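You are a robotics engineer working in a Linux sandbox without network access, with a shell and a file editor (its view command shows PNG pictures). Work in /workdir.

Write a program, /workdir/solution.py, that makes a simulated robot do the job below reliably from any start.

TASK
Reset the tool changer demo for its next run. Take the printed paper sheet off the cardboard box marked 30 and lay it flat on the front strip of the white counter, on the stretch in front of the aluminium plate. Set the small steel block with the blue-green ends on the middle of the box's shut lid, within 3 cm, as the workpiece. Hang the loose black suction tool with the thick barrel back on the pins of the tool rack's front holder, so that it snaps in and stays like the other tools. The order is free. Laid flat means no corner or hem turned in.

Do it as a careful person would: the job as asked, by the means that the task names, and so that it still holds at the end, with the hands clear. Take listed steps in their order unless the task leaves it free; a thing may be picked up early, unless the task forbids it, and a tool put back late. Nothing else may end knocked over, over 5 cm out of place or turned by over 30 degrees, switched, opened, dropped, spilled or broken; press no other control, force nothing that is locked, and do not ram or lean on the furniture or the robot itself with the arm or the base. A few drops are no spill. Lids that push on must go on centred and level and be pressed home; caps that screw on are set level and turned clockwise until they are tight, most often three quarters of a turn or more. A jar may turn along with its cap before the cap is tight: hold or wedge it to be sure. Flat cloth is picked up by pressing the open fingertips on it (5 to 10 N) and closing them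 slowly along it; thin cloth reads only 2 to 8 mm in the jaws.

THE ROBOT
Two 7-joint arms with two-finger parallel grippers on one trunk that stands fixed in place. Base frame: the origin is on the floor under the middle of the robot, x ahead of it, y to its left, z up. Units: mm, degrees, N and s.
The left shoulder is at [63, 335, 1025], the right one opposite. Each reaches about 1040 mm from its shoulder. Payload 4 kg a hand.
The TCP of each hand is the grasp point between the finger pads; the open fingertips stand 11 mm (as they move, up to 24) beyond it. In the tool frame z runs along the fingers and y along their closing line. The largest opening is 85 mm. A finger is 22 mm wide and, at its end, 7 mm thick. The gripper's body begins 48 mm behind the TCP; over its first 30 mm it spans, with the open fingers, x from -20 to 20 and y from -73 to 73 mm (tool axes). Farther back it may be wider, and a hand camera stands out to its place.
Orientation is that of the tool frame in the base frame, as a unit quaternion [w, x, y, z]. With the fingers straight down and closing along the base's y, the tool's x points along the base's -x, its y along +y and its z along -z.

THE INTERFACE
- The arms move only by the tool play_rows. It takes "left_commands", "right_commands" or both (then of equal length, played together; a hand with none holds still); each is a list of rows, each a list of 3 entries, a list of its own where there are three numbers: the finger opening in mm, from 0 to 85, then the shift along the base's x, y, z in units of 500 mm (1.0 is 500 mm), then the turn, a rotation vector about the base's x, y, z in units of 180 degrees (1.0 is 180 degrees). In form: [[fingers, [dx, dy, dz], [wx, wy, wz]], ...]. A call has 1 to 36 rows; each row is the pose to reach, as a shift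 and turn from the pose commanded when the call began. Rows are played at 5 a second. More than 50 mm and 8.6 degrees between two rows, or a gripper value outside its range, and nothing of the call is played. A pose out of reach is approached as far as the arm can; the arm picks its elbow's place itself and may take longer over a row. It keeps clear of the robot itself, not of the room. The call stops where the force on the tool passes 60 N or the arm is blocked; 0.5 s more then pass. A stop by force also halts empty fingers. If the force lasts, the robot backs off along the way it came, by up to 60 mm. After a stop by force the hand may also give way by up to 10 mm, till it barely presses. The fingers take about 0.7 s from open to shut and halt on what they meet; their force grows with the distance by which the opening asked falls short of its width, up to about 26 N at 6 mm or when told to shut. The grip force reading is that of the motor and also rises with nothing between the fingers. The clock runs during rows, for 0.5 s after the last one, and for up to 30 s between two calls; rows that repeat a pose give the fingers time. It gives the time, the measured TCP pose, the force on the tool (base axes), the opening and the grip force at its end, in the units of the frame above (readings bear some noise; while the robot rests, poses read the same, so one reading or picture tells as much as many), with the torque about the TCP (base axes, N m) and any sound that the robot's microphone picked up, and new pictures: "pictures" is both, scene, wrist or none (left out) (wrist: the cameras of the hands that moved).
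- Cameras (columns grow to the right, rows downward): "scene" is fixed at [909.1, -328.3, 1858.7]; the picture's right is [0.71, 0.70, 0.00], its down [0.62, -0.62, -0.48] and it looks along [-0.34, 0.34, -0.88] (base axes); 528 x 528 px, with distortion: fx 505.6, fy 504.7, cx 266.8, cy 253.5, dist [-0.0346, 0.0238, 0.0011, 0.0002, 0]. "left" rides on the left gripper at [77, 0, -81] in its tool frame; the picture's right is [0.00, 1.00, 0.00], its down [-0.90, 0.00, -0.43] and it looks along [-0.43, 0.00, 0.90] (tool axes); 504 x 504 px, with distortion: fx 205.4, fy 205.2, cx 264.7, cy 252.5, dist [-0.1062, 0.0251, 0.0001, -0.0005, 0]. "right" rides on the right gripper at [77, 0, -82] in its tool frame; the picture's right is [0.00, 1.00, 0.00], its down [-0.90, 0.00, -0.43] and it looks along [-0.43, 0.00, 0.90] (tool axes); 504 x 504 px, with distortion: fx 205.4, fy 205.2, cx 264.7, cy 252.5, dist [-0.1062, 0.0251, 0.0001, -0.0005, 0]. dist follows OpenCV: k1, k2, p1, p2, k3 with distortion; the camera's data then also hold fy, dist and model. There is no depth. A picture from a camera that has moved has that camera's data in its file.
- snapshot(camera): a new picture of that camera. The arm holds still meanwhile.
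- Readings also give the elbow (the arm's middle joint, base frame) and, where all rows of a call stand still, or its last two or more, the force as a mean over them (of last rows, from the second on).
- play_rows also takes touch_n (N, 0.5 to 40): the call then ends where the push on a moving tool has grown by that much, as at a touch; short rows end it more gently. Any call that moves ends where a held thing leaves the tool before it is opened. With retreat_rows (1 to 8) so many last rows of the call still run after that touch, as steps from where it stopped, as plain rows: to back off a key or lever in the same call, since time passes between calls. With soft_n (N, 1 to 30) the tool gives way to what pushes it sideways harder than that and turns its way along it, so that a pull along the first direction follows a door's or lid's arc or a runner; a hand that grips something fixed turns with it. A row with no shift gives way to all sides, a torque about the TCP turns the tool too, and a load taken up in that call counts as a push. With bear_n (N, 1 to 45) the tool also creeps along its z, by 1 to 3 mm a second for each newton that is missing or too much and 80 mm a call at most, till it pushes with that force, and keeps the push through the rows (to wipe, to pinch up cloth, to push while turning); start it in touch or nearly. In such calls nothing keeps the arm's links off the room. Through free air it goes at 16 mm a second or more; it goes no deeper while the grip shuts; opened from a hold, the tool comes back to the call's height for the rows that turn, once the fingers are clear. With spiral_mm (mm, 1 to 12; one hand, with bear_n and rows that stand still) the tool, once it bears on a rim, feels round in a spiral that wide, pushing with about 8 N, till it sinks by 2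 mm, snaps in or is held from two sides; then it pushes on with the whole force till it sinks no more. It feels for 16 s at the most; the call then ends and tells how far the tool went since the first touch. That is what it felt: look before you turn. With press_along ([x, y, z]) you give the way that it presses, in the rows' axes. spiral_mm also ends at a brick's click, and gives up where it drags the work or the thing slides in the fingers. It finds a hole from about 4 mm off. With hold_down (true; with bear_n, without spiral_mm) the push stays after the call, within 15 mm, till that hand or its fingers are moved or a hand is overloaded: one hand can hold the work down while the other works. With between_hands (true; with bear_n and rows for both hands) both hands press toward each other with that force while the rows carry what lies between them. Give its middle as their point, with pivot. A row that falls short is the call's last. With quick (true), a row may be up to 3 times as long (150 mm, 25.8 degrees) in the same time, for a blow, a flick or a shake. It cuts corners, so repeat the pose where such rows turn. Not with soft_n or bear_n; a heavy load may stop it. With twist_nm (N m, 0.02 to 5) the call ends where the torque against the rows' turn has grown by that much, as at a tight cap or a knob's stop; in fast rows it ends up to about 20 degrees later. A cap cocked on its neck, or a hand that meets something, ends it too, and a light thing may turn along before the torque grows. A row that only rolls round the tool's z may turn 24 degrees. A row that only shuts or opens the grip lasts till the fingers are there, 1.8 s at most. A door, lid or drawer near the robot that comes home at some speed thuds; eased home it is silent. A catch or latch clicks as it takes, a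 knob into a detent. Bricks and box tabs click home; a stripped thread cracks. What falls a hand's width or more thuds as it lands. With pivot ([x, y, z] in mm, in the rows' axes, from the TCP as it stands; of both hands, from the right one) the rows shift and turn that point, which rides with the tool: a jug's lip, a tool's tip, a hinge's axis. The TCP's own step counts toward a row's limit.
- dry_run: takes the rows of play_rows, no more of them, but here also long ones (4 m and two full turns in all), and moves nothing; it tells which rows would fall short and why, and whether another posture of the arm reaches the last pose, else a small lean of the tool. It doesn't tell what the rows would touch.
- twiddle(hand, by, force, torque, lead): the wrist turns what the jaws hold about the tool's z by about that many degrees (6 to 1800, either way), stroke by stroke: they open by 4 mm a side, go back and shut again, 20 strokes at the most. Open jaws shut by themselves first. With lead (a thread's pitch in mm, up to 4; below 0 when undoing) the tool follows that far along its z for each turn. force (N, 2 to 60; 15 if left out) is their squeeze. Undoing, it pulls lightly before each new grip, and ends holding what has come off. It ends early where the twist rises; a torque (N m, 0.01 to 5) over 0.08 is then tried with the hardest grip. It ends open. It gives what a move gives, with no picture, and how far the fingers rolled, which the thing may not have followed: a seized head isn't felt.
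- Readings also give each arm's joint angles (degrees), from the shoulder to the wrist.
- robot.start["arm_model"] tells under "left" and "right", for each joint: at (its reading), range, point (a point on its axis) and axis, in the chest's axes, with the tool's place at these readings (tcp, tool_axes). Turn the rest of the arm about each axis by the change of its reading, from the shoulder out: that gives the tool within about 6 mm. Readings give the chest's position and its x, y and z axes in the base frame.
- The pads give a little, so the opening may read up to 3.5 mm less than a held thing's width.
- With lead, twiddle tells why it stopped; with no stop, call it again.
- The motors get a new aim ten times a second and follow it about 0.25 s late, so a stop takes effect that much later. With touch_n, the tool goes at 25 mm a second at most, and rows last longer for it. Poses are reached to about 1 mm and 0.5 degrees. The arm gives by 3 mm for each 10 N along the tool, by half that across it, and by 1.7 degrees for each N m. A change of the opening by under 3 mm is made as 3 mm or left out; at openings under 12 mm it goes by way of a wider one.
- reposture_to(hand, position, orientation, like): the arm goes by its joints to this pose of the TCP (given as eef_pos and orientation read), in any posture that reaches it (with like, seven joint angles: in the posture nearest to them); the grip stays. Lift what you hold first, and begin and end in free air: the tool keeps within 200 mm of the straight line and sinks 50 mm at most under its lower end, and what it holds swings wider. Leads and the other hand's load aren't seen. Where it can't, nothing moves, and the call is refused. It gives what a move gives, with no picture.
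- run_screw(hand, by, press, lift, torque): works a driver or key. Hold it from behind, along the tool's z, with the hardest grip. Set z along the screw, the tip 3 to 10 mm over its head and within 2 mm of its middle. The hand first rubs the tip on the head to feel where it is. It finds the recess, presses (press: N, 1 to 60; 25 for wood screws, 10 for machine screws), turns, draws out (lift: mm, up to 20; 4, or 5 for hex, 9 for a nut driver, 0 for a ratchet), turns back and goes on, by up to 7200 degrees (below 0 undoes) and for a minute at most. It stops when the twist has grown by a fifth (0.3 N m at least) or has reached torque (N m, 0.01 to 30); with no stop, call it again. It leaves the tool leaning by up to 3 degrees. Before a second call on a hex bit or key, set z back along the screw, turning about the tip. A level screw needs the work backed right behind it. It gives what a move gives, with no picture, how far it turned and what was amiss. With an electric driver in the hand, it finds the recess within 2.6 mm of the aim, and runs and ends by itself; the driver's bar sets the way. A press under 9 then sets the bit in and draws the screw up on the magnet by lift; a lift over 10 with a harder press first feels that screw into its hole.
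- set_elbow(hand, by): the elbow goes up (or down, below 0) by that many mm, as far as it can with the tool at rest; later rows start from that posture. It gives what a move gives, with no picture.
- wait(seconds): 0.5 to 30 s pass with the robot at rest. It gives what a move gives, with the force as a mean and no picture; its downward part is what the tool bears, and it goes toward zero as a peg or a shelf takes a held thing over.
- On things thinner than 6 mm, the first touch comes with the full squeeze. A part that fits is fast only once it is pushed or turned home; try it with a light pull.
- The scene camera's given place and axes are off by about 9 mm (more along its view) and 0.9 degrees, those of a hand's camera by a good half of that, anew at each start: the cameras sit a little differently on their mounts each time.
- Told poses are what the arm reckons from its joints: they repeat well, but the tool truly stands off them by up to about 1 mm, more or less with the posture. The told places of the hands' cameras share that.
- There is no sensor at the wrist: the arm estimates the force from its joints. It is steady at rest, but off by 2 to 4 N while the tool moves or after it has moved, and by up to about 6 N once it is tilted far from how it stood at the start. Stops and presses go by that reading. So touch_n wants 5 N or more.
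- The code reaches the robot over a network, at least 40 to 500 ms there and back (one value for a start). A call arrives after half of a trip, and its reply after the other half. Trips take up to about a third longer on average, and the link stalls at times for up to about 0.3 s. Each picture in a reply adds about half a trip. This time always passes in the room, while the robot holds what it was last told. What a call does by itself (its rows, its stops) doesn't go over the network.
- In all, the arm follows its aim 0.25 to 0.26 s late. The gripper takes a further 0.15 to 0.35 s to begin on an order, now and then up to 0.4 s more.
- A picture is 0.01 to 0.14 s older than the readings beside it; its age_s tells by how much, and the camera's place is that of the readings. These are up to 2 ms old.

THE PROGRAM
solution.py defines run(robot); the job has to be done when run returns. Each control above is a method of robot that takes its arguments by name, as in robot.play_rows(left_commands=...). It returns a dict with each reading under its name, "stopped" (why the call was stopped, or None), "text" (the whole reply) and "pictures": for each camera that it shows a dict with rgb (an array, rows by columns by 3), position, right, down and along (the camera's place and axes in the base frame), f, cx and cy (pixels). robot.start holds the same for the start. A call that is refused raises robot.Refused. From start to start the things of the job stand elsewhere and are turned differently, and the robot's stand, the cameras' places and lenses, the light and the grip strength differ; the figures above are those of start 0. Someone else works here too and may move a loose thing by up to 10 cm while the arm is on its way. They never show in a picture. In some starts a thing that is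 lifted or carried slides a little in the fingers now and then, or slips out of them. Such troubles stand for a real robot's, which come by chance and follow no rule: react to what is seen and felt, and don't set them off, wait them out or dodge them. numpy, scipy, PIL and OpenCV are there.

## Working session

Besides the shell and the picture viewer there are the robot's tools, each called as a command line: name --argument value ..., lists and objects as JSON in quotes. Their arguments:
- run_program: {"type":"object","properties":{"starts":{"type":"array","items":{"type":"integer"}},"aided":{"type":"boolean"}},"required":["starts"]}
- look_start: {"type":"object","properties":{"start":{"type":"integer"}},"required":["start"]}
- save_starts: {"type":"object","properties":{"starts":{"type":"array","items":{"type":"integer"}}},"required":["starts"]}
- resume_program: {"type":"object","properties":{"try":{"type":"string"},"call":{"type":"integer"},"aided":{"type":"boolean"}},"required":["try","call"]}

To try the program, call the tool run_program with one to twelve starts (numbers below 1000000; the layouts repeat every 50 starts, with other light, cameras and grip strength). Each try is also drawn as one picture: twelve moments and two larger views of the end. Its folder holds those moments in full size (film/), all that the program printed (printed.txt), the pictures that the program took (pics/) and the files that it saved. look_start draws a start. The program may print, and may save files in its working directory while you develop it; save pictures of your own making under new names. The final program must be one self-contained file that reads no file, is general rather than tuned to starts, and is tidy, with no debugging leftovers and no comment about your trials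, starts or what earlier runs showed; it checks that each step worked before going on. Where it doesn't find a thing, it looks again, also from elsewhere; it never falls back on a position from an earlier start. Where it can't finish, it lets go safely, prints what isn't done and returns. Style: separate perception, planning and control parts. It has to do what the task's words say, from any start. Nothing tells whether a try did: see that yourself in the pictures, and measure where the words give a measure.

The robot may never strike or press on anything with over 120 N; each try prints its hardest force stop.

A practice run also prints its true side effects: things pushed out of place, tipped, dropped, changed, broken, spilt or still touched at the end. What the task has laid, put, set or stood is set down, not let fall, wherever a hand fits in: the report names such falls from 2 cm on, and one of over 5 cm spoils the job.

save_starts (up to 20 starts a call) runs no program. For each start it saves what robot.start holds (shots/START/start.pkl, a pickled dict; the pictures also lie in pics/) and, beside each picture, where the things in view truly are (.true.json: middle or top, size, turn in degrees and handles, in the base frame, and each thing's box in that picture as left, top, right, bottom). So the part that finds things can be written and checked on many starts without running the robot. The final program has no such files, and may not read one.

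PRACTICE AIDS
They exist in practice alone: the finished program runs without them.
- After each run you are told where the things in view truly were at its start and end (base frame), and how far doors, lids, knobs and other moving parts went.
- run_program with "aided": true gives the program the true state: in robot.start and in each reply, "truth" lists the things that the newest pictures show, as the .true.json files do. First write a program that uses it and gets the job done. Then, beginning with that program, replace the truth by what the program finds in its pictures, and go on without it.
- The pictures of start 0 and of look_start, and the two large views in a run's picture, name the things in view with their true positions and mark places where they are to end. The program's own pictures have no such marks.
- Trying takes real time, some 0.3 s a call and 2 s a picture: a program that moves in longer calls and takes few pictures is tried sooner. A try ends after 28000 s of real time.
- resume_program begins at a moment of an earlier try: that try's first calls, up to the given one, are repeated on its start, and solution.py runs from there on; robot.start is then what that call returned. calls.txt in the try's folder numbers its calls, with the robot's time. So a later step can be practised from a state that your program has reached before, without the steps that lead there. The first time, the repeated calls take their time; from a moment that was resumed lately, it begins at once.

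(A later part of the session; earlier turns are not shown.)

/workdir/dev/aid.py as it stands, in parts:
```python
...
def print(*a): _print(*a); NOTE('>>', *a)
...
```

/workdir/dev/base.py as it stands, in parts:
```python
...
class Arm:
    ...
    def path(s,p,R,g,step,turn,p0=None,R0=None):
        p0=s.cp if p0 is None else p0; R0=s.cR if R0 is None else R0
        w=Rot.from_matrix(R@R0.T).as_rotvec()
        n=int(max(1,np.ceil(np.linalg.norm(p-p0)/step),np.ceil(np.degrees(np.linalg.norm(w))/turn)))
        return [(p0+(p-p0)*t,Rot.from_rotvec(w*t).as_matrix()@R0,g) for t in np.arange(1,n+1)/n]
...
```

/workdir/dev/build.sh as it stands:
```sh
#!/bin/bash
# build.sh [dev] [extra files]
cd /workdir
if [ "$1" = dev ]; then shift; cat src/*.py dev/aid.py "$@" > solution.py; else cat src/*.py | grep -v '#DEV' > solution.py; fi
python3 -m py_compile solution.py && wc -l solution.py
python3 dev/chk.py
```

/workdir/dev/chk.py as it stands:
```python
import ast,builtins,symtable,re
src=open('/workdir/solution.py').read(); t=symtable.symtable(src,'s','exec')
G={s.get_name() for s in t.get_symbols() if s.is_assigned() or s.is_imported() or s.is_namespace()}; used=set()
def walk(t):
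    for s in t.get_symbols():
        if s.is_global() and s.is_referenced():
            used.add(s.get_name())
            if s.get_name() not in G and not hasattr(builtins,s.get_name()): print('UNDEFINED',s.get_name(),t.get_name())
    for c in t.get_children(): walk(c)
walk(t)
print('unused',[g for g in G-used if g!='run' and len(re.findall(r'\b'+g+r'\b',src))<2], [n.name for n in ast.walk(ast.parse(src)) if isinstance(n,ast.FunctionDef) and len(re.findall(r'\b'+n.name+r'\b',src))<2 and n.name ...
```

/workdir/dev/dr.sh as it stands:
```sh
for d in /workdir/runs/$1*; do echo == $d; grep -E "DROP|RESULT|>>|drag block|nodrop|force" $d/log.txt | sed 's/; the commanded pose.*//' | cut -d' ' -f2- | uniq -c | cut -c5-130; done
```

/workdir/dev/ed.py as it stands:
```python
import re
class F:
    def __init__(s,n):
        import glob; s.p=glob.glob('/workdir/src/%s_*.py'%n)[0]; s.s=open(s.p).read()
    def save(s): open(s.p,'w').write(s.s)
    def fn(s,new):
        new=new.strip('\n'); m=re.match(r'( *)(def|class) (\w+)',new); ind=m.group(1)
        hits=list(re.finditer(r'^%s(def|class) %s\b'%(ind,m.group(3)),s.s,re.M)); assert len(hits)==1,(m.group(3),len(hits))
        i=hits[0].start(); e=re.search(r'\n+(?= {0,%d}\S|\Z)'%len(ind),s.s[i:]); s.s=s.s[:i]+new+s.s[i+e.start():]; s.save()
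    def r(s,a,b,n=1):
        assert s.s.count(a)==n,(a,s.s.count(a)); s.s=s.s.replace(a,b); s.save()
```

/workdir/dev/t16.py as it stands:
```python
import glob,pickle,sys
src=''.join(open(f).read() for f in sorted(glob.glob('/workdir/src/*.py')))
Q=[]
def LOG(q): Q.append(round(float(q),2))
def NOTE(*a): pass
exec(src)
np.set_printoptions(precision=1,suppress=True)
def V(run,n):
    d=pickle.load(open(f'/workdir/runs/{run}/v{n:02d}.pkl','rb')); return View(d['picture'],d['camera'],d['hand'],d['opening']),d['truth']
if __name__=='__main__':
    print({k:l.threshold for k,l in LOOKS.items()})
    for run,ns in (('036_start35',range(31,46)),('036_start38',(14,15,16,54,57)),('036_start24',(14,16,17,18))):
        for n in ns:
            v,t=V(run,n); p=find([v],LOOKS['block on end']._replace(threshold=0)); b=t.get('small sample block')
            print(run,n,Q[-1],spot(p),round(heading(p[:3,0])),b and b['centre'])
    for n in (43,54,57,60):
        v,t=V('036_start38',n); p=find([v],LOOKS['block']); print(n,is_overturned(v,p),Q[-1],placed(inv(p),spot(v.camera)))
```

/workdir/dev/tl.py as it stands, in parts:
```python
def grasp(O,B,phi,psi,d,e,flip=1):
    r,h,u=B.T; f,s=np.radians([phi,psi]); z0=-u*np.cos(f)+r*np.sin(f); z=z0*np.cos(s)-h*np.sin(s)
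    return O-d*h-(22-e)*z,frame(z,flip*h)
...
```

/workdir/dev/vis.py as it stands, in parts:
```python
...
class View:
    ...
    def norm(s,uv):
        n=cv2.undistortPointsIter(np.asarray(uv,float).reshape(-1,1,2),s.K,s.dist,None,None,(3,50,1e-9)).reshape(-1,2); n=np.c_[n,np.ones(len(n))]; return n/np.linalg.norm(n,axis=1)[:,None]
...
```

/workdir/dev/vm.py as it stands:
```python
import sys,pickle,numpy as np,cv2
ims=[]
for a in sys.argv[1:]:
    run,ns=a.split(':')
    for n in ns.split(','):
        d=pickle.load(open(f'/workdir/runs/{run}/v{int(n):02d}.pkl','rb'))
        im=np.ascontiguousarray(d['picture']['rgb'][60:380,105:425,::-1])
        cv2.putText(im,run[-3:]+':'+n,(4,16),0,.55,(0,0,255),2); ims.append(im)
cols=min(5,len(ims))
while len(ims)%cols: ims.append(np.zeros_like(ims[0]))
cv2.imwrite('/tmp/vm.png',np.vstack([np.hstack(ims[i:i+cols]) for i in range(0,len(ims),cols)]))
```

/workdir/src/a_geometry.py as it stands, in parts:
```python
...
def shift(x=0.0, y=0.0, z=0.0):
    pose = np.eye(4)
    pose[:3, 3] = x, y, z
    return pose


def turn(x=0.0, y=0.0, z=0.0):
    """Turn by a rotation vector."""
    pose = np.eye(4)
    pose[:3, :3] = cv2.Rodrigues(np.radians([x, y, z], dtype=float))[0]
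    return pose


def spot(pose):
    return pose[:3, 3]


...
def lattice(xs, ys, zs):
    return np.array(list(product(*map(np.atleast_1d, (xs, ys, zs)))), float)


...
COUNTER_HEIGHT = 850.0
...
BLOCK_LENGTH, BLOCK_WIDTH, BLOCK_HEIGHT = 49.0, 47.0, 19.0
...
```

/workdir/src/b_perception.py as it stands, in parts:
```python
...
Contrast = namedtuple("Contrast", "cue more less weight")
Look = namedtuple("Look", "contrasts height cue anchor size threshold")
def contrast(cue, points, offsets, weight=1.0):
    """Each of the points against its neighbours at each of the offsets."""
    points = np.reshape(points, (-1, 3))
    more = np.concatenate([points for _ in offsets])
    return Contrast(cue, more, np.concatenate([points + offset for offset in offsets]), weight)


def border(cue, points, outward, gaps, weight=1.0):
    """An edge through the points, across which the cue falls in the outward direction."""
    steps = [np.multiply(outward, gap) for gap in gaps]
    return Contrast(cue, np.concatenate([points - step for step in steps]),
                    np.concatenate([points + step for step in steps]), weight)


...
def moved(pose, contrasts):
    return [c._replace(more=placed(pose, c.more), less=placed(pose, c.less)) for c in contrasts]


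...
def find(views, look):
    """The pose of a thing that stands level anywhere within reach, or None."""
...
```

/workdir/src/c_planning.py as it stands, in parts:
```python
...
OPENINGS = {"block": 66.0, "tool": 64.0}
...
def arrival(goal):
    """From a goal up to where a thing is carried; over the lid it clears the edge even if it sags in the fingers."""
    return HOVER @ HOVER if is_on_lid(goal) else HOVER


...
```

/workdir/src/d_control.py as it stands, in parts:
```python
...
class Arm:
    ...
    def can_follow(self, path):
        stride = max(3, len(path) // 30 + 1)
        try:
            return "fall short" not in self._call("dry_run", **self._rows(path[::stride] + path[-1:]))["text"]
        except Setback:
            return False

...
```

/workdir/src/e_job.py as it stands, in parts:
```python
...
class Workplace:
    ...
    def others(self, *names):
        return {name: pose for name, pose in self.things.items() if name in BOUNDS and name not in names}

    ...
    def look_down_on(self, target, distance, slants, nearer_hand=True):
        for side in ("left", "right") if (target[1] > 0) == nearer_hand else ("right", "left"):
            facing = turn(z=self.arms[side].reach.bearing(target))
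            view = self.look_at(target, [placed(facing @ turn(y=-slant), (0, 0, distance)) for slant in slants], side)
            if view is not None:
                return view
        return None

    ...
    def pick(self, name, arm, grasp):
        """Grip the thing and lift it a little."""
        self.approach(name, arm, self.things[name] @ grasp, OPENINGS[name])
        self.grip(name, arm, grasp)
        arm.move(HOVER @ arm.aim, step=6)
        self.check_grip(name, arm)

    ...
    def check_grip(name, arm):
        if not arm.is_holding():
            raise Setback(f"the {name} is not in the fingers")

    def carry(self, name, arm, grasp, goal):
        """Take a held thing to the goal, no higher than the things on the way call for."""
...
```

run_program --starts '[35,24,12,33,47]' --aided true

```text
start 35: the program ran to its end; ended at 1181 s after 740 calls; force stops 0; side effects: none; picture: runs/038_start35/film.png
truly, at the start (base frame, mm): printed paper sheet middle [745.0, 95.0, 918.0], its own corners [[691.0, 177.0, 918.0], [692.0, 13.0, 920.0], [799.0, 13.0, 918.0], [798.0, 178.0, 919.0]], 100% lying open; counter front strip top [505.0, 120.0, 850.0], turned -90.0 degrees; small sample block middle [518.0, -168.0, 859.0], turned 161.0 degrees; box top top [746.0, 95.0, 918.0], turned -90.0 degrees; front tool holder middle [773.0, -90.0, 1028.0], turned 87.0 degrees
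truly, at the end (base frame, mm): printed paper sheet middle [518.0, 50.0, 850.0], its own corners [[465.0, 133.0, 850.0], [464.0, -32.0, 852.0], [571.0, -33.0, 850.0], [572.0, 132.0, 851.0]], 100% lying open; counter front strip top [505.0, 120.0, 850.0], turned -90.0 degrees; small sample block middle [745.0, 96.0, 927.0], turned 165.0 degrees; box top top [745.0, 95.0, 918.0], turned -90.0 degrees; front tool holder middle [773.0, -90.0, 1028.0], turned 87.0 degrees; suction tool middle [670.0, -266.0, 874.0], turned -90.0 degrees; grey laptop network plug middle [695.0, -477.0, 862.0], turned 1.0 degrees; demo flyer middle [485.0, -680.0, 850.0], its own corners [[400.0, -777.0, 850.0], [547.0, -792.0, 850.0], [569.0, -583.0, 850.0], [422.0, -568.0, 850.0]], 100% lying open; grey laptop ctrl key middle [722.0, -512.0, 873.0], slid to -0.0 (shut 0.0, open 2.0)
truly, parts that move: white cardboard box lid turns from 0 (shut) to 165 (open) degrees: -0 at the start, -0 to -0 on the way, -0 at the end; grey laptop ctrl key slides from 0 (shut) to 2 (open) mm: -0 at the start, -0 to -0 on the way, -0 at the end; grey laptop caps key slides from 0 (shut) to 2 (open) mm: -0 at the start, -0 to -0 on the way, -0 at the end; grey laptop grave key slides from 0 (shut) to 2 (open) mm: -0 at the start, -0 to -0 on the way, -0 at the end; dark laptop right key slides from 0 (shut) to 2 (open) mm: -0 at the start, -0 to -0 on the way, -0 at the end; dark laptop down key slides from 0 (shut) to 2 (open) mm: -0 at the start, -0 to -0 on the way, -0 at the end; dark laptop end key slides from 0 (shut) to 2 (open) mm: -0 at the start, -0 to -0 on the way, -0 at the end; dark laptop up key slides from 0 (shut) to 2 (open) mm: -0 at the start, -0 to -0 on the way, -0 at the end

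start 24: the program ran to its end; ended at 1083 s after 655 calls; force stops 0; side effects: none; picture: runs/038_start24/film.png
truly, at the start (base frame, mm): printed paper sheet middle [845.0, 95.0, 918.0], its own corners [[791.0, 177.0, 918.0], [792.0, 13.0, 920.0], [899.0, 13.0, 918.0], [898.0, 178.0, 919.0]], 100% lying open; counter front strip top [605.0, 120.0, 850.0], turned -90.0 degrees; small sample block middle [598.0, -361.0, 859.0], turned 117.0 degrees; box top top [846.0, 95.0, 918.0], turned -90.0 degrees; front tool holder middle [873.0, -90.0, 1028.0], turned 87.0 degrees
truly, at the end (base frame, mm): printed paper sheet middle [616.0, 48.0, 850.0], its own corners [[563.0, 130.0, 850.0], [563.0, -34.0, 852.0], [670.0, -34.0, 850.0], [669.0, 131.0, 851.0]], 100% lying open; counter front strip top [605.0, 120.0, 850.0], turned -90.0 degrees; small sample block middle [845.0, 95.0, 927.0], turned -180.0 degrees; box top top [845.0, 95.0, 918.0], turned -90.0 degrees; front tool holder middle [873.0, -90.0, 1028.0], turned 87.0 degrees
truly, parts that move: white cardboard box lid turns from 0 (shut) to 165 (open) degrees: -0 at the start, -0 to -0 on the way, -0 at the end; grey laptop ctrl key slides from 0 (shut) to 2 (open) mm: -0 at the start, -0 to -0 on the way, -0 at the end; grey laptop caps key slides from 0 (shut) to 2 (open) mm: -0 at the start, -0 to -0 on the way, -0 at the end; dark laptop right key slides from 0 (shut) to 2 (open) mm: -0 at the start, -0 to -0 on the way, -0 at the end; dark laptop down key slides from 0 (shut) to 2 (open) mm: -0 at the start, -0 to -0 on the way, -0 at the end; dark laptop end key slides from 0 (shut) to 2 (open) mm: -0 at the start, -0 to -0 on the way, -0 at the end; dark laptop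 up key slides from 0 (shut) to 2 (open) mm: -0 at the start, -0 to -0 on the way, -0 at the end; dark laptop left key slides from 0 (shut) to 2 (open) mm: -0 at the start, -0 to -0 on the way, -0 at the end

start 12: the program ran to its end; ended at 1340 s after 1104 calls; force stops 0; side effects: sample small tipped; picture: runs/038_start12/film.png
truly, at the start (base frame, mm): printed paper sheet middle [795.0, 145.0, 918.0], its own corners [[741.0, 227.0, 918.0], [742.0, 63.0, 920.0], [849.0, 63.0, 918.0], [848.0, 228.0, 919.0]], 100% lying open; counter front strip top [555.0, 170.0, 850.0], turned -90.0 degrees; small sample block middle [442.0, -285.0, 859.0], turned -167.0 degrees; box top top [796.0, 145.0, 918.0], turned -90.0 degrees; front tool holder middle [823.0, -40.0, 1028.0], turned 87.0 degrees
truly, at the end (base frame, mm): printed paper sheet middle [566.0, 100.0, 850.0], its own corners [[513.0, 183.0, 850.0], [513.0, 18.0, 852.0], [620.0, 18.0, 850.0], [620.0, 183.0, 851.0]], 100% lying open; counter front strip top [555.0, 170.0, 850.0], turned -90.0 degrees; small sample block middle [725.0, 134.0, 875.0], turned -177.0 degrees; box top top [796.0, 145.0, 918.0], turned -90.0 degrees; front tool holder middle [823.0, -40.0, 1028.0], turned 87.0 degrees; demo flyer middle [535.0, -630.0, 850.0], its own corners [[450.0, -727.0, 850.0], [597.0, -742.0, 850.0], [619.0, -533.0, 850.0], [472.0, -518.0, 850.0]], 100% lying open; grey laptop network plug middle [745.0, -427.0, 862.0], turned 1.0 degrees
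truly, parts that move: white cardboard box lid turns from 0 (shut) to 165 (open) degrees: -0 at the start, -0 to -0 on the way, 0 at the end; grey laptop ctrl key slides from 0 (shut) to 2 (open) mm: -0 at the start, -0 to -0 on the way, -0 at the end; grey laptop shift key slides from 0 (shut) to 2 (open) mm: -0 at the start, -0 to -0 on the way, -0 at the end; grey laptop caps key slides from 0 (shut) to 2 (open) mm: -0 at the start, -0 to -0 on the way, -0 at the end; dark laptop right key slides from 0 (shut) to 2 (open) mm: -0 at the start, -0 to -0 on the way, -0 at the end; dark laptop down key slides from 0 (shut) to 2 (open) mm: -0 at the start, -0 to -0 on the way, -0 at the end; dark laptop end key slides from 0 (shut) to 2 (open) mm: -0 at the start, -0 to -0 on the way, -0 at the end; dark laptop up key slides from 0 (shut) to 2 (open) mm: -0 at the start, -0 to -0 on the way, -0 at the end

start 33: the program ran to its end; ended at 1831 s after 1043 calls; force stops 0; side effects: none; picture: runs/038_start33/film.png
truly, at the start (base frame, mm): printed paper sheet middle [845.0, 145.0, 918.0], its own corners [[791.0, 227.0, 918.0], [792.0, 63.0, 920.0], [899.0, 63.0, 918.0], [898.0, 228.0, 919.0]], 100% lying open; counter front strip top [605.0, 170.0, 850.0], turned -90.0 degrees; small sample block middle [638.0, -223.0, 859.0], turned -69.0 degrees; box top top [846.0, 145.0, 918.0], turned -90.0 degrees; front tool holder middle [873.0, -40.0, 1028.0], turned 87.0 degrees
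truly, at the end (base frame, mm): printed paper sheet middle [617.0, 101.0, 850.0], its own corners [[565.0, 184.0, 851.0], [563.0, 19.0, 853.0], [670.0, 17.0, 850.0], [672.0, 182.0, 851.0]], 100% lying open; counter front strip top [605.0, 170.0, 850.0], turned -90.0 degrees; small sample block middle [845.0, 145.0, 927.0], turned -180.0 degrees; box top top [846.0, 145.0, 918.0], turned -90.0 degrees; front tool holder middle [873.0, -40.0, 1028.0], turned 87.0 degrees; demo flyer middle [585.0, -630.0, 850.0], its own corners [[500.0, -727.0, 850.0], [647.0, -742.0, 850.0], [669.0, -533.0, 850.0], [522.0, -518.0, 850.0]], 100% lying open
truly, parts that move: white cardboard box lid turns from 0 (shut) to 165 (open) degrees: -0 at the start, -0 to -0 on the way, -0 at the end; grey laptop ctrl key slides from 0 (shut) to 2 (open) mm: -0 at the start, -0 to -0 on the way, -0 at the end; grey laptop shift key slides from 0 (shut) to 2 (open) mm: -0 at the start, -0 to -0 on the way, -0 at the end; grey laptop caps key slides from 0 (shut) to 2 (open) mm: -0 at the start, -0 to -0 on the way, -0 at the end; dark laptop right key slides from 0 (shut) to 2 (open) mm: -0 at the start, -0 to -0 on the way, -0 at the end; dark laptop down key slides from 0 (shut) to 2 (open) mm: -0 at the start, -0 to -0 on the way, -0 at the end; dark laptop end key slides from 0 (shut) to 2 (open) mm: -0 at the start, -0 to -0 on the way, -0 at the end; dark laptop up key slides from 0 (shut) to 2 (open) mm: -0 at the start, -0 to -0 on the way, -0 at the end

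start 47: the program ran to its end; ended at 1163 s after 674 calls; force stops 0; side effects: none; picture: runs/038_start47/film.png
truly, at the start (base frame, mm): printed paper sheet middle [795.0, 95.0, 918.0], its own corners [[741.0, 177.0, 918.0], [742.0, 13.0, 920.0], [849.0, 13.0, 918.0], [848.0, 178.0, 919.0]], 100% lying open; counter front strip top [555.0, 120.0, 850.0], turned -90.0 degrees; small sample block middle [570.0, -299.0, 859.0], turned 175.0 degrees; box top top [796.0, 95.0, 918.0], turned -90.0 degrees; front tool holder middle [823.0, -90.0, 1028.0], turned 87.0 degrees
truly, at the end (base frame, mm): printed paper sheet middle [567.0, 49.0, 850.0], its own corners [[514.0, 132.0, 850.0], [513.0, -33.0, 852.0], [620.0, -33.0, 850.0], [621.0, 132.0, 851.0]], 100% lying open; counter front strip top [555.0, 120.0, 850.0], turned -90.0 degrees; small sample block middle [796.0, 96.0, 927.0], turned -1.0 degrees; box top top [795.0, 95.0, 918.0], turned -90.0 degrees; front tool holder middle [823.0, -90.0, 1028.0], turned 87.0 degrees; suction tool middle [720.0, -266.0, 874.0], turned -90.0 degrees; demo flyer middle [535.0, -680.0, 850.0], its own corners [[450.0, -777.0, 850.0], [597.0, -792.0, 850.0], [619.0, -583.0, 850.0], [472.0, -568.0, 850.0]], 100% lying open
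truly, parts that move: white cardboard box lid turns from 0 (shut) to 165 (open) degrees: -0 at the start, -0 to -0 on the way, -0 at the end; grey laptop ctrl key slides from 0 (shut) to 2 (open) mm: -0 at the start, -0 to -0 on the way, -0 at the end; dark laptop right key slides from 0 (shut) to 2 (open) mm: -0 at the start, -0 to -0 on the way, -0 at the end; dark laptop end key slides from 0 (shut) to 2 (open) mm: -0 at the start, -0 to -0 on the way, -0 at the end; dark laptop down key slides from 0 (shut) to 2 (open) mm: -0 at the start, -0 to -0 on the way, -0 at the end; dark laptop up key slides from 0 (shut) to 2 (open) mm: -0 at the start, -0 to -0 on the way, -0 at the end; dark laptop left key slides from 0 (shut) to 2 (open) mm: -0 at the start, -0 to -0 on the way, -0 at the end; dark laptop pgdn key slides from 0 (shut) to 2 (open) mm: -0 at the start, -0 to -0 on the way, -0 at the end
```

```bash
cd /workdir && bash dev/dr.sh 038 | sed 's/Setback: //; s/stopped in row//; s/the held thing left the tool/slip/'
```

```text
== /workdir/runs/038_start12
  1 >>  20 (left hand): slip
  1 >>  13 (left hand): slip
  1 >> no hand could take the block where it lay.
  1 nodrop
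  1 RESULT True [ 1.3 -1.6  9. ] 0
  1 DROP 1 -65.82 pic 27 [-88.7 150.4   9. ] 109.00 0
  1 drag block 0.79 [ -7.1 -34.3   0. ]
  1 RESULT True [ 0.2 -1.   9. ] 0
  1 DROP 2 -71.06 pic 42 [-90.8 -88.    9. ] 61.00 0
  1 RESULT True [-0.6 -0.9  9. ] 0
  1 DROP 3 -77.04 pic 49 [-70.6 -11.9  25. ] -177.00 90
 12 >> the block is no longer where it was.
  1 RESULT False [-70.7 -11.9 -43. ] 90
== /workdir/runs/038_start24
  1 DROP stand pic 27 [554.0, 310.0, 875.0] -3.00 90
  1 drag block -2.31 [35.  -1.7  0. ]
  1 RESULT True [-0.2 -0.   9. ] 0
  1 DROP 1 -71.53 pic 53 [ -98.2 -106.     9. ] 44.00 0
  1 RESULT True [0.8 0.1 9. ] 0
  1 DROP 2 -69.58 pic 60 [-161.2   69.1    9. ] 155.00 0
  1 RESULT True [ 0.6 -0.2  9. ] 0
  1 DROP 3 -74.38 pic 67 [-175.4  -14.2   10. ] -61.00 180
  1 RESULT True [-0.4 -0.3  9. ] 0
== /workdir/runs/038_start33
  1 >>  9 (left hand): slip
  1 >>  21 (left hand): slip
  1 >>  4 (left hand): slip
  1 >>  8 (left hand): slip
  1 DROP stand pic 34 [555.0, 361.0, 875.0] -177.00 90
  1 drag block -2.11 [34.9  1.9  0. ]
  1 RESULT True [ 0.2 -0.3  9. ] 0
  1 DROP 1 -65.89 pic 60 [-81.8  84.7   9. ] 76.00 0
  1 drag block 0.99 [-35.   -1.2   0. ]
  1 >>  21 (left hand): slip
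  1 drag block 0.89 [-35.   -0.7   0. ]
  1 RESULT True [ 0.8 -0.1  9. ] 0
  1 DROP 2 -75.15 pic 76 [-135.2   41.9    9. ] 151.00 180
  1 >>  22 (left hand): slip
  1 >>  1 (left hand): slip
  1 RESULT True [-0.3 -0.4  9. ] 0
  1 DROP 3 -79.76 pic 95 [-86.3  85.6  25. ] -15.00 90
  1 drag block 1.69 [-34.6   5.    0. ]
  1 >> the fingertips did not meet the block.
  1 RESULT True [-0.2 -0.1  9. ] 0
== /workdir/runs/038_start35
  1 >>  7 (left hand): slip
  1 nodrop
  1 >>  11 (left hand): slip
  1 >>  7 (left hand): slip
  1 drag block 0.69 [-34.9  -2.8   0. ]
  1 RESULT True [0.4 0.5 9. ] 0
  1 >>  2 (left hand): slip
  1 nodrop
  3 >> a pose was out of reach.
  1 >>  10 (left hand): slip
  1 >> a pose was out of reach.
  1 RESULT True [ 1.7 -0.3  9. ] 0
  1 DROP 2 -80.86 pic 49 [-125.3  -75.3    9. ] 78.00 180
  1 >> the block is no longer where it was.
  1 >>  10 (left hand): slip
  1 >>  31 (left hand): slip
  1 >>  7 (left hand): slip
  1 RESULT True [-0.4 -0.5  9. ] 0
  1 DROP 3 -75.25 pic 73 [-164.4  -86.5    9. ] 45.00 0
  1 >>  14 (left hand): slip
  1 >>  8 (left hand): slip
  1 RESULT True [0.6 0.6 9. ] 0
== /workdir/runs/038_start47
  1 DROP stand pic 22 [504.0, 311.0, 875.0] -3.00 90
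  1 drag block -2.31 [34.9 -1.9  0. ]
  1 >> the block is no longer where it was.
  1 RESULT True [-0.3  0.5  9. ] 0
  1 DROP 1 -73.96 pic 52 [-125.3  -36.5    9. ] -139.00 180
  1 RESULT True [-0.4 -0.4  9. ] 0
  1 DROP 2 -73.17 pic 65 [ -96.4 -134.4    9. ] -109.00 0
  1 RESULT True [ 0.1 -0.2  9. ] 0
  1 DROP 3 -69.02 pic 72 [-120.9  117.8    9. ] -37.00 0
  1 RESULT True [0.8 0.9 9. ] 0
```

```bash
cd /workdir && grep -B5 -m2 "a pose was out of reach" runs/038_start35/log.txt | cut -c1-200; n=$(grep -m1 "a pose was out of reach" runs/038_start35/log.txt | tr -d '[]' | cut -d' ' -f1); awk -v k=$n '{n=substr($1,2)+0} n>=k-9 && n<=k' runs/038_start35/joints.txt; awk '/DROP 3/{f=1} f{print; n++} n>9{exit}' runs/038_start12/log.txt | cut -c1-140; python3 dev/vm.py 038_start12:49,50,51,52,53
```

```text
[286] transfer 7.50 left [ -2.8   0.   26.7  -0.  -15.   -0. ] [744.3  95.4 918.    0.    0.    0.2]
[289] there block 0.59 1.86 0.30
[290] in 0.37 0.07
[291] grip 46.80
[293] play_rows left hand out of reach, approached as far as the arm can: row 8 (row 8: joint 7 at its end (1 is at the shoulder); short by 14.0 mm and 0.0 degrees)
[293] >> Setback: a pose was out of reach.
--
[325] transfer 7.50 left [ -2.8   0.   26.7  -0.  -15.   -0. ] [744.3  95.4 918.    0.    0.    0.2]
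[328] there block 0.61 1.72 3.49
[329] in 0.37 0.26
[330] grip 46.80
[332] play_rows left hand out of reach, approached as far as the arm can: row 9 (row 9: joint 7 at its end (1 is at the shoulder); short by 14.0 mm and 0.0 degrees)
[332] >> Setback: a pose was out of reach.
[284] left [639. 134. 984.] [ 67.  46.  76. 125.  47. -52. -68.] [ 189.   51. 1312.] w 84.9
[288] left [ 732.  125. 1003.] [  38.   57.   72.   46.  119.  -88. -154.] [ 349.  119. 1246.] w 66.0
[290] left [747. 119. 944.] [  38.   62.   71.   49.  116.  -82. -152.] [ 360.  108. 1219.] w 66.0
[291] left [747. 119. 945.] [  38.   62.   71.   49.  116.  -82. -152.] [ 360.  108. 1219.] w 46.8
[292] left [747. 120. 960.] [  37.   61.   71.   47.  117.  -84. -154.] [ 361.  113. 1224.] w 46.8
[293] left [740.  94. 960.] [  42.   71.  100.   44.   95.  -96. -175.] [ 364.   70. 1155.] w 46.8
[415] DROP 3 -77.04 pic 49 [-70.6 -11.9  25. ] -177.00 90
[418] see box pic 50 [0.53] [795.  145.7 918. ] yaw 1.21 err [-1.   0.7  0. ] (-90.0, None)
[418] see block None pic 50 [0.32]
[490] see block pic 68 [0.46, 0.43, 0.4, 0.43, 0.5, 0.48, 0.35, 0.38, 0.44, 0.49, 0.54, 0.55, 0.61, 0.57, 0.63, 0.79, 0.82, 0.83] [ 486. -53
[494] there block 0.80 9.45 2.42
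[494] >> Setback: the block is no longer where it was.
[499] see box pic 70 [0.55] [795.6 145.7 918. ] yaw -179.80 err [-0.4  0.7  0. ] (-90.0, None)
[499] see block None pic 70 [0.33]
[544] see block pic 83 [0.5, 0.51, 0.49, 0.49, 0.5, 0.47, 0.37, 0.4, 0.43, 0.49, 0.52, 0.81, 0.82] [ 486.4 -535.1  889. ] yaw -190.43 err [-
[548] there block 0.80 10.30 0.28
```

View /tmp/vm.png

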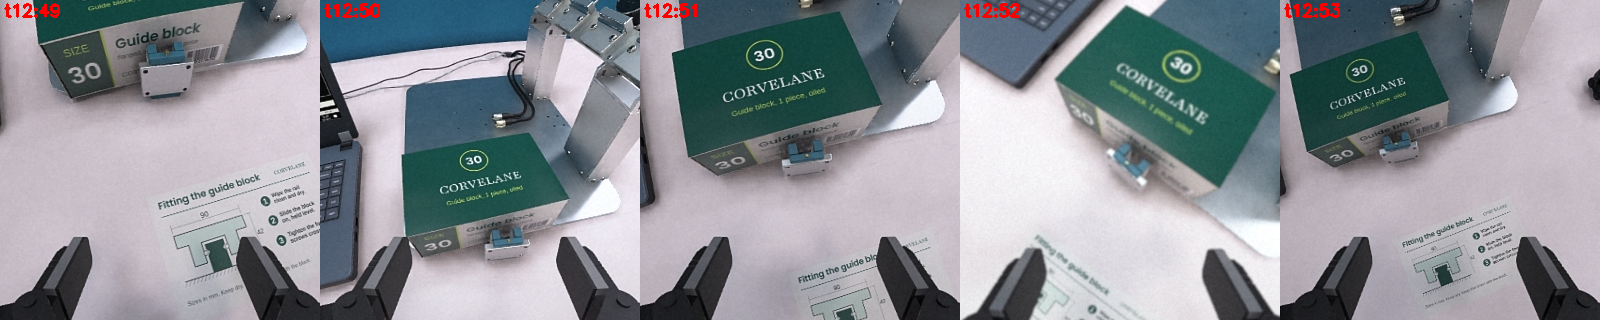

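```bash
cd /workdir && cat > dev/t17.py <<'E'
import sys; sys.path.insert(0,'/workdir/dev')
from t16 import *
import t16
H=BLOCK_HEIGHT
end = lattice((-4, 4), (8, 12), H)
def mk(half): return Look(half + moved(turn(z=180), half), 850+48-H, "teal", (0, 0, H), 9, 0)
b=[border("teal", lattice(8.5, (-12, -8, 8, 12), H), (1, 0, 0), (3, 5))]
L={'A':mk(b+[contrast("teal", end, [(0,12,0),(0,24,0)]), contrast("blue", end, [(0,12,0),(0,24,0)])]),
   'B':mk(b+[contrast("teal", end, [(0,12,0),(0,24,0)]), contrast("dark", end, [(0,20,0),(0,28,0)]),Contrast("gold", end+(0,24,0), end,1)]),
   'C':mk(b+[contrast("teal", end, [(0,12,0)]),contrast("teal", end, [(8,26,0),(-8,26,0)]), Contrast("gold", end+(0,24,0), end,1)])}
for run,ns in (('036_start35',(31,33,34,36,43,44)),('038_start12',(49,51,52,53,54)),('038_start24',(27,)),('038_start33',(34,95)),('038_start47',(22,)),('036_start38',(14,15,54,57)),('036_start24',(14,15,16,17)),('038_start33',(14,15)),('038_start47',(14,15))):
    for n in ns:
        v,t=V(run,n); B=t.get('small sample block'); o=[]
        for k,l in L.items():
            p=find([v],l); ok=B and B['tilt']==90 and norm(spot(p)[:2]-B['centre'][:2])<10
            o.append('%s%.2f'%('+' if ok else ' ',Q[-1]))
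        print(run[-2:],n,B and B['tilt'],*o)
E
python3 dev/t17.py
```

```text
35 31 90 +0.75 +0.90 +0.91
35 33 90 +0.77 +0.90 +0.92
35 34 90 +0.66 +0.69 +0.62
35 36 90 +0.73 +0.87 +0.87
35 43 90 +0.66 +0.70 +0.80
35 44 90  0.41  0.59  0.62
12 49 90 +0.78 +0.78 +0.90
12 51 90 +0.80 +0.83 +0.93
12 52 90 +0.77 +0.72 +0.89
12 53 90 +0.79 +0.73 +0.92
12 54 90 +0.78 +0.72 +0.91
24 27 90 +0.69 +0.88 +0.87
33 34 90 +0.71 +0.90 +0.89
33 95 90 +0.81 +0.77 +0.93
47 22 90 +0.77 +0.92 +0.91
38 14 0  0.33  0.64  0.64
38 15 0  0.31  0.60  0.61
38 54 180  0.46  0.70  0.64
38 57 180  0.42  0.70  0.69
24 14 0  0.33  0.66  0.68
24 15 0  0.32  0.61  0.62
24 16 0  0.71  0.84  0.81
24 17 0  0.67  0.81  0.79
33 14 0  0.36  0.65  0.64
33 15 0  0.32  0.61  0.61
47 14 0  0.35  0.62  0.65
47 15 0  0.47  0.59  0.60
```

```bash
cd /workdir && python3 - <<'E'
import sys; sys.path.insert(0,'dev')
from ed import F
a=F('a'); b=F('b'); e=F('e')
a.r('= 49.0, 47.0, 19.0','= 48.0, 47.0, 19.0')
a.r('from collections import namedtuple','from collections import Counter, namedtuple')
b.fn('''
def block_on_end_look():
    """The upper end of a block that has landed on end, with x across its thin side and the origin under its top."""
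    end, beyond = lattice((-4, 4), (8, 12), BLOCK_HEIGHT), [(0, 12, 0), (0, 24, 0)]
    half = [border("teal", lattice(8.5, (-12, -8, 8, 12), BLOCK_HEIGHT), (1, 0, 0), (3, 5)),
            contrast("teal", end, beyond), contrast("blue", end, beyond)]
    height = COUNTER_HEIGHT + BLOCK_LENGTH - BLOCK_HEIGHT
    return Look(half + moved(turn(z=180), half), height, "teal", (0, 0, BLOCK_HEIGHT), 9, 0.58)
''')
e.fn('''
    def views_along_counter(self, first):
        """Overviews of the whole counter, beginning near the given point."""
        stations = np.concatenate([lattice(560, (-520, -260, -10, 250), COUNTER_HEIGHT + 100),
                                   lattice(760, (130, -130, -330), COUNTER_HEIGHT + 100)])
        return filter(None, (self.look_down_on(station, 300, (20, 35, 50))
                             for station in stations[norm(stations - first, axis=1).argsort()]))
''')
e.r('for view in self.views_along_counter():','for view in self.views_along_counter(spot(self.things.get(name, shift(y=-300)))):')
e.r('''        self.load = None  # what it holds: its name, the grasp and where it was taken from
''','''        self.load = None  # what it holds: its name, the grasp and where it was taken from
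        self.failures = Counter()  # how often each hand has failed with each grasp
''')
e.r('''        """The cheapest of the transfers that an arm can do, or None."""
        things, opening = self.others(name), OPENINGS[name]
        for option in sorted(options, key=lambda option: option.cost):''','''        """The cheapest of the transfers that an arm can do, or None; grasps that have failed cost more."""
        things, opening = self.others(name), OPENINGS[name]
        for option in sorted(options, key=lambda way: way.cost + 8 * self.failures[way.side, way.grasp.tobytes()]):''')
e.r('''        self.pick(name, arm, option.grasp)
        self.carry(name, arm, option.grasp, arrival(option.goal) @ option.goal)
        self.check_grip(name, arm)
''','''        try:
            self.pick(name, arm, option.grasp)
            self.carry(name, arm, option.grasp, arrival(option.goal) @ option.goal)
            self.check_grip(name, arm)
        except Setback:
            self.failures[option.side, option.grasp.tobytes()] += 1
            raise
''')
E
dev/build.sh dev; cat >> dev/quiet.py <<'E'
_print = lambda *a: None
E
sed -n '/def transfer/,/def set_down/p;/^class BlockStep/,/^class ToolStep/p' src/e_job.py
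```

```text
1521 solution.py
unused [] []
    def transfer(self, name, options):
        """Pick the thing up and set it down as the best of the options says."""
        for arm in self.arms.values():
            arm.ease_joints()
        option = self.choose(name, options)
        if option is None:
            for arm in self.arms.values():
                arm.unwind()
            if name == "block" and is_hemmed_in(self.things[name], self.others(name), 75):
                self.nudge_block()
            raise Setback(f"no hand could take the {name} where it lay")
        NOTE(option)  #DEV
        arm = self.use(option.side)
        try:
            self.pick(name, arm, option.grasp)
            self.carry(name, arm, option.grasp, arrival(option.goal) @ option.goal)
            self.check_grip(name, arm)
        except Setback:
            self.failures[option.side, option.grasp.tobytes()] += 1
            raise
        self.set_down(name, arm, option.grasp)

    def set_down(self, name, arm, grasp):
class BlockStep:
    """Set the block on the middle of the lid, by way of a stop on the counter if one grasp won't do."""

    goal = "the block is set on the middle of the box's lid"

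    def __init__(self, place):
        self.place = place
        self.righting_moves_left = 9

    def advance(self):
        place = self.place
        box, _, view = place.locate("box", ["box"], slants=(40, 50, 60))
        block = find([view], LOOKS["block on lid"])
        CHECK("block", block)  #DEV
        if block is not None and np.all(np.abs(placed(inv(box), spot(block))[:2]) < BOX_HALF + 5):
            place.things["block"] = block
            if apart(block, box)[0] < 18:
                return True
        elif not self.get_upright():
            return False
        facing = shift(*spot(box)) @ attitude(place.strip)
        on_lid = [(abs(yaw) / 5, facing @ turn(z=yaw)) for yaw in range(-45, 46, 15)]
        place.transfer("block", block_transfers(on_lid + place.block_stopovers()))
        return False

    def get_upright(self):
        """Whether the block is found upright on the counter; if a fall has left it otherwise, work on that."""
        place = self.place
        try:
            block, _, view = place.locate("block", ["block"])
        except Setback:
            place.locate("block", ["block on end"])
            place.nudge_block(angles=(0, 180))
            return False
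        may_lean = is_hemmed_in(block, place.others("block"), 32)
        if not self.righting_moves_left or not (may_lean or is_overturned(view, block)):
            return True
        self.righting_moves_left -= 1
        if may_lean:
            return not place.nudge_block()
        self.turn_over(block)
        return False

    def turn_over(self, block):
        """For a block that has fallen on its back: lay it square before the left arm, or from there tip it over."""
        ready = self.place.clear_place(-230, "left", inward=30)
        if any(agree(block @ turn(z=way), ready, 20, 20) for way in (90, -90)):
            self.place.transfer("block", block_rightings(self.place.clear_place(260, "left", inward=-85)))
        else:
            self.place.transfer("block", block_transfers([(0, ready)] + self.place.block_stopovers(), (1, 3)))


class ToolStep:
```

```bash
cd /workdir && dev/build.sh && awk 'length>120' solution.py; grep -c -E "NOTE|CHECK|LOG\(" solution.py
```

```text
1441 solution.py
unused [] ['run']
0
```

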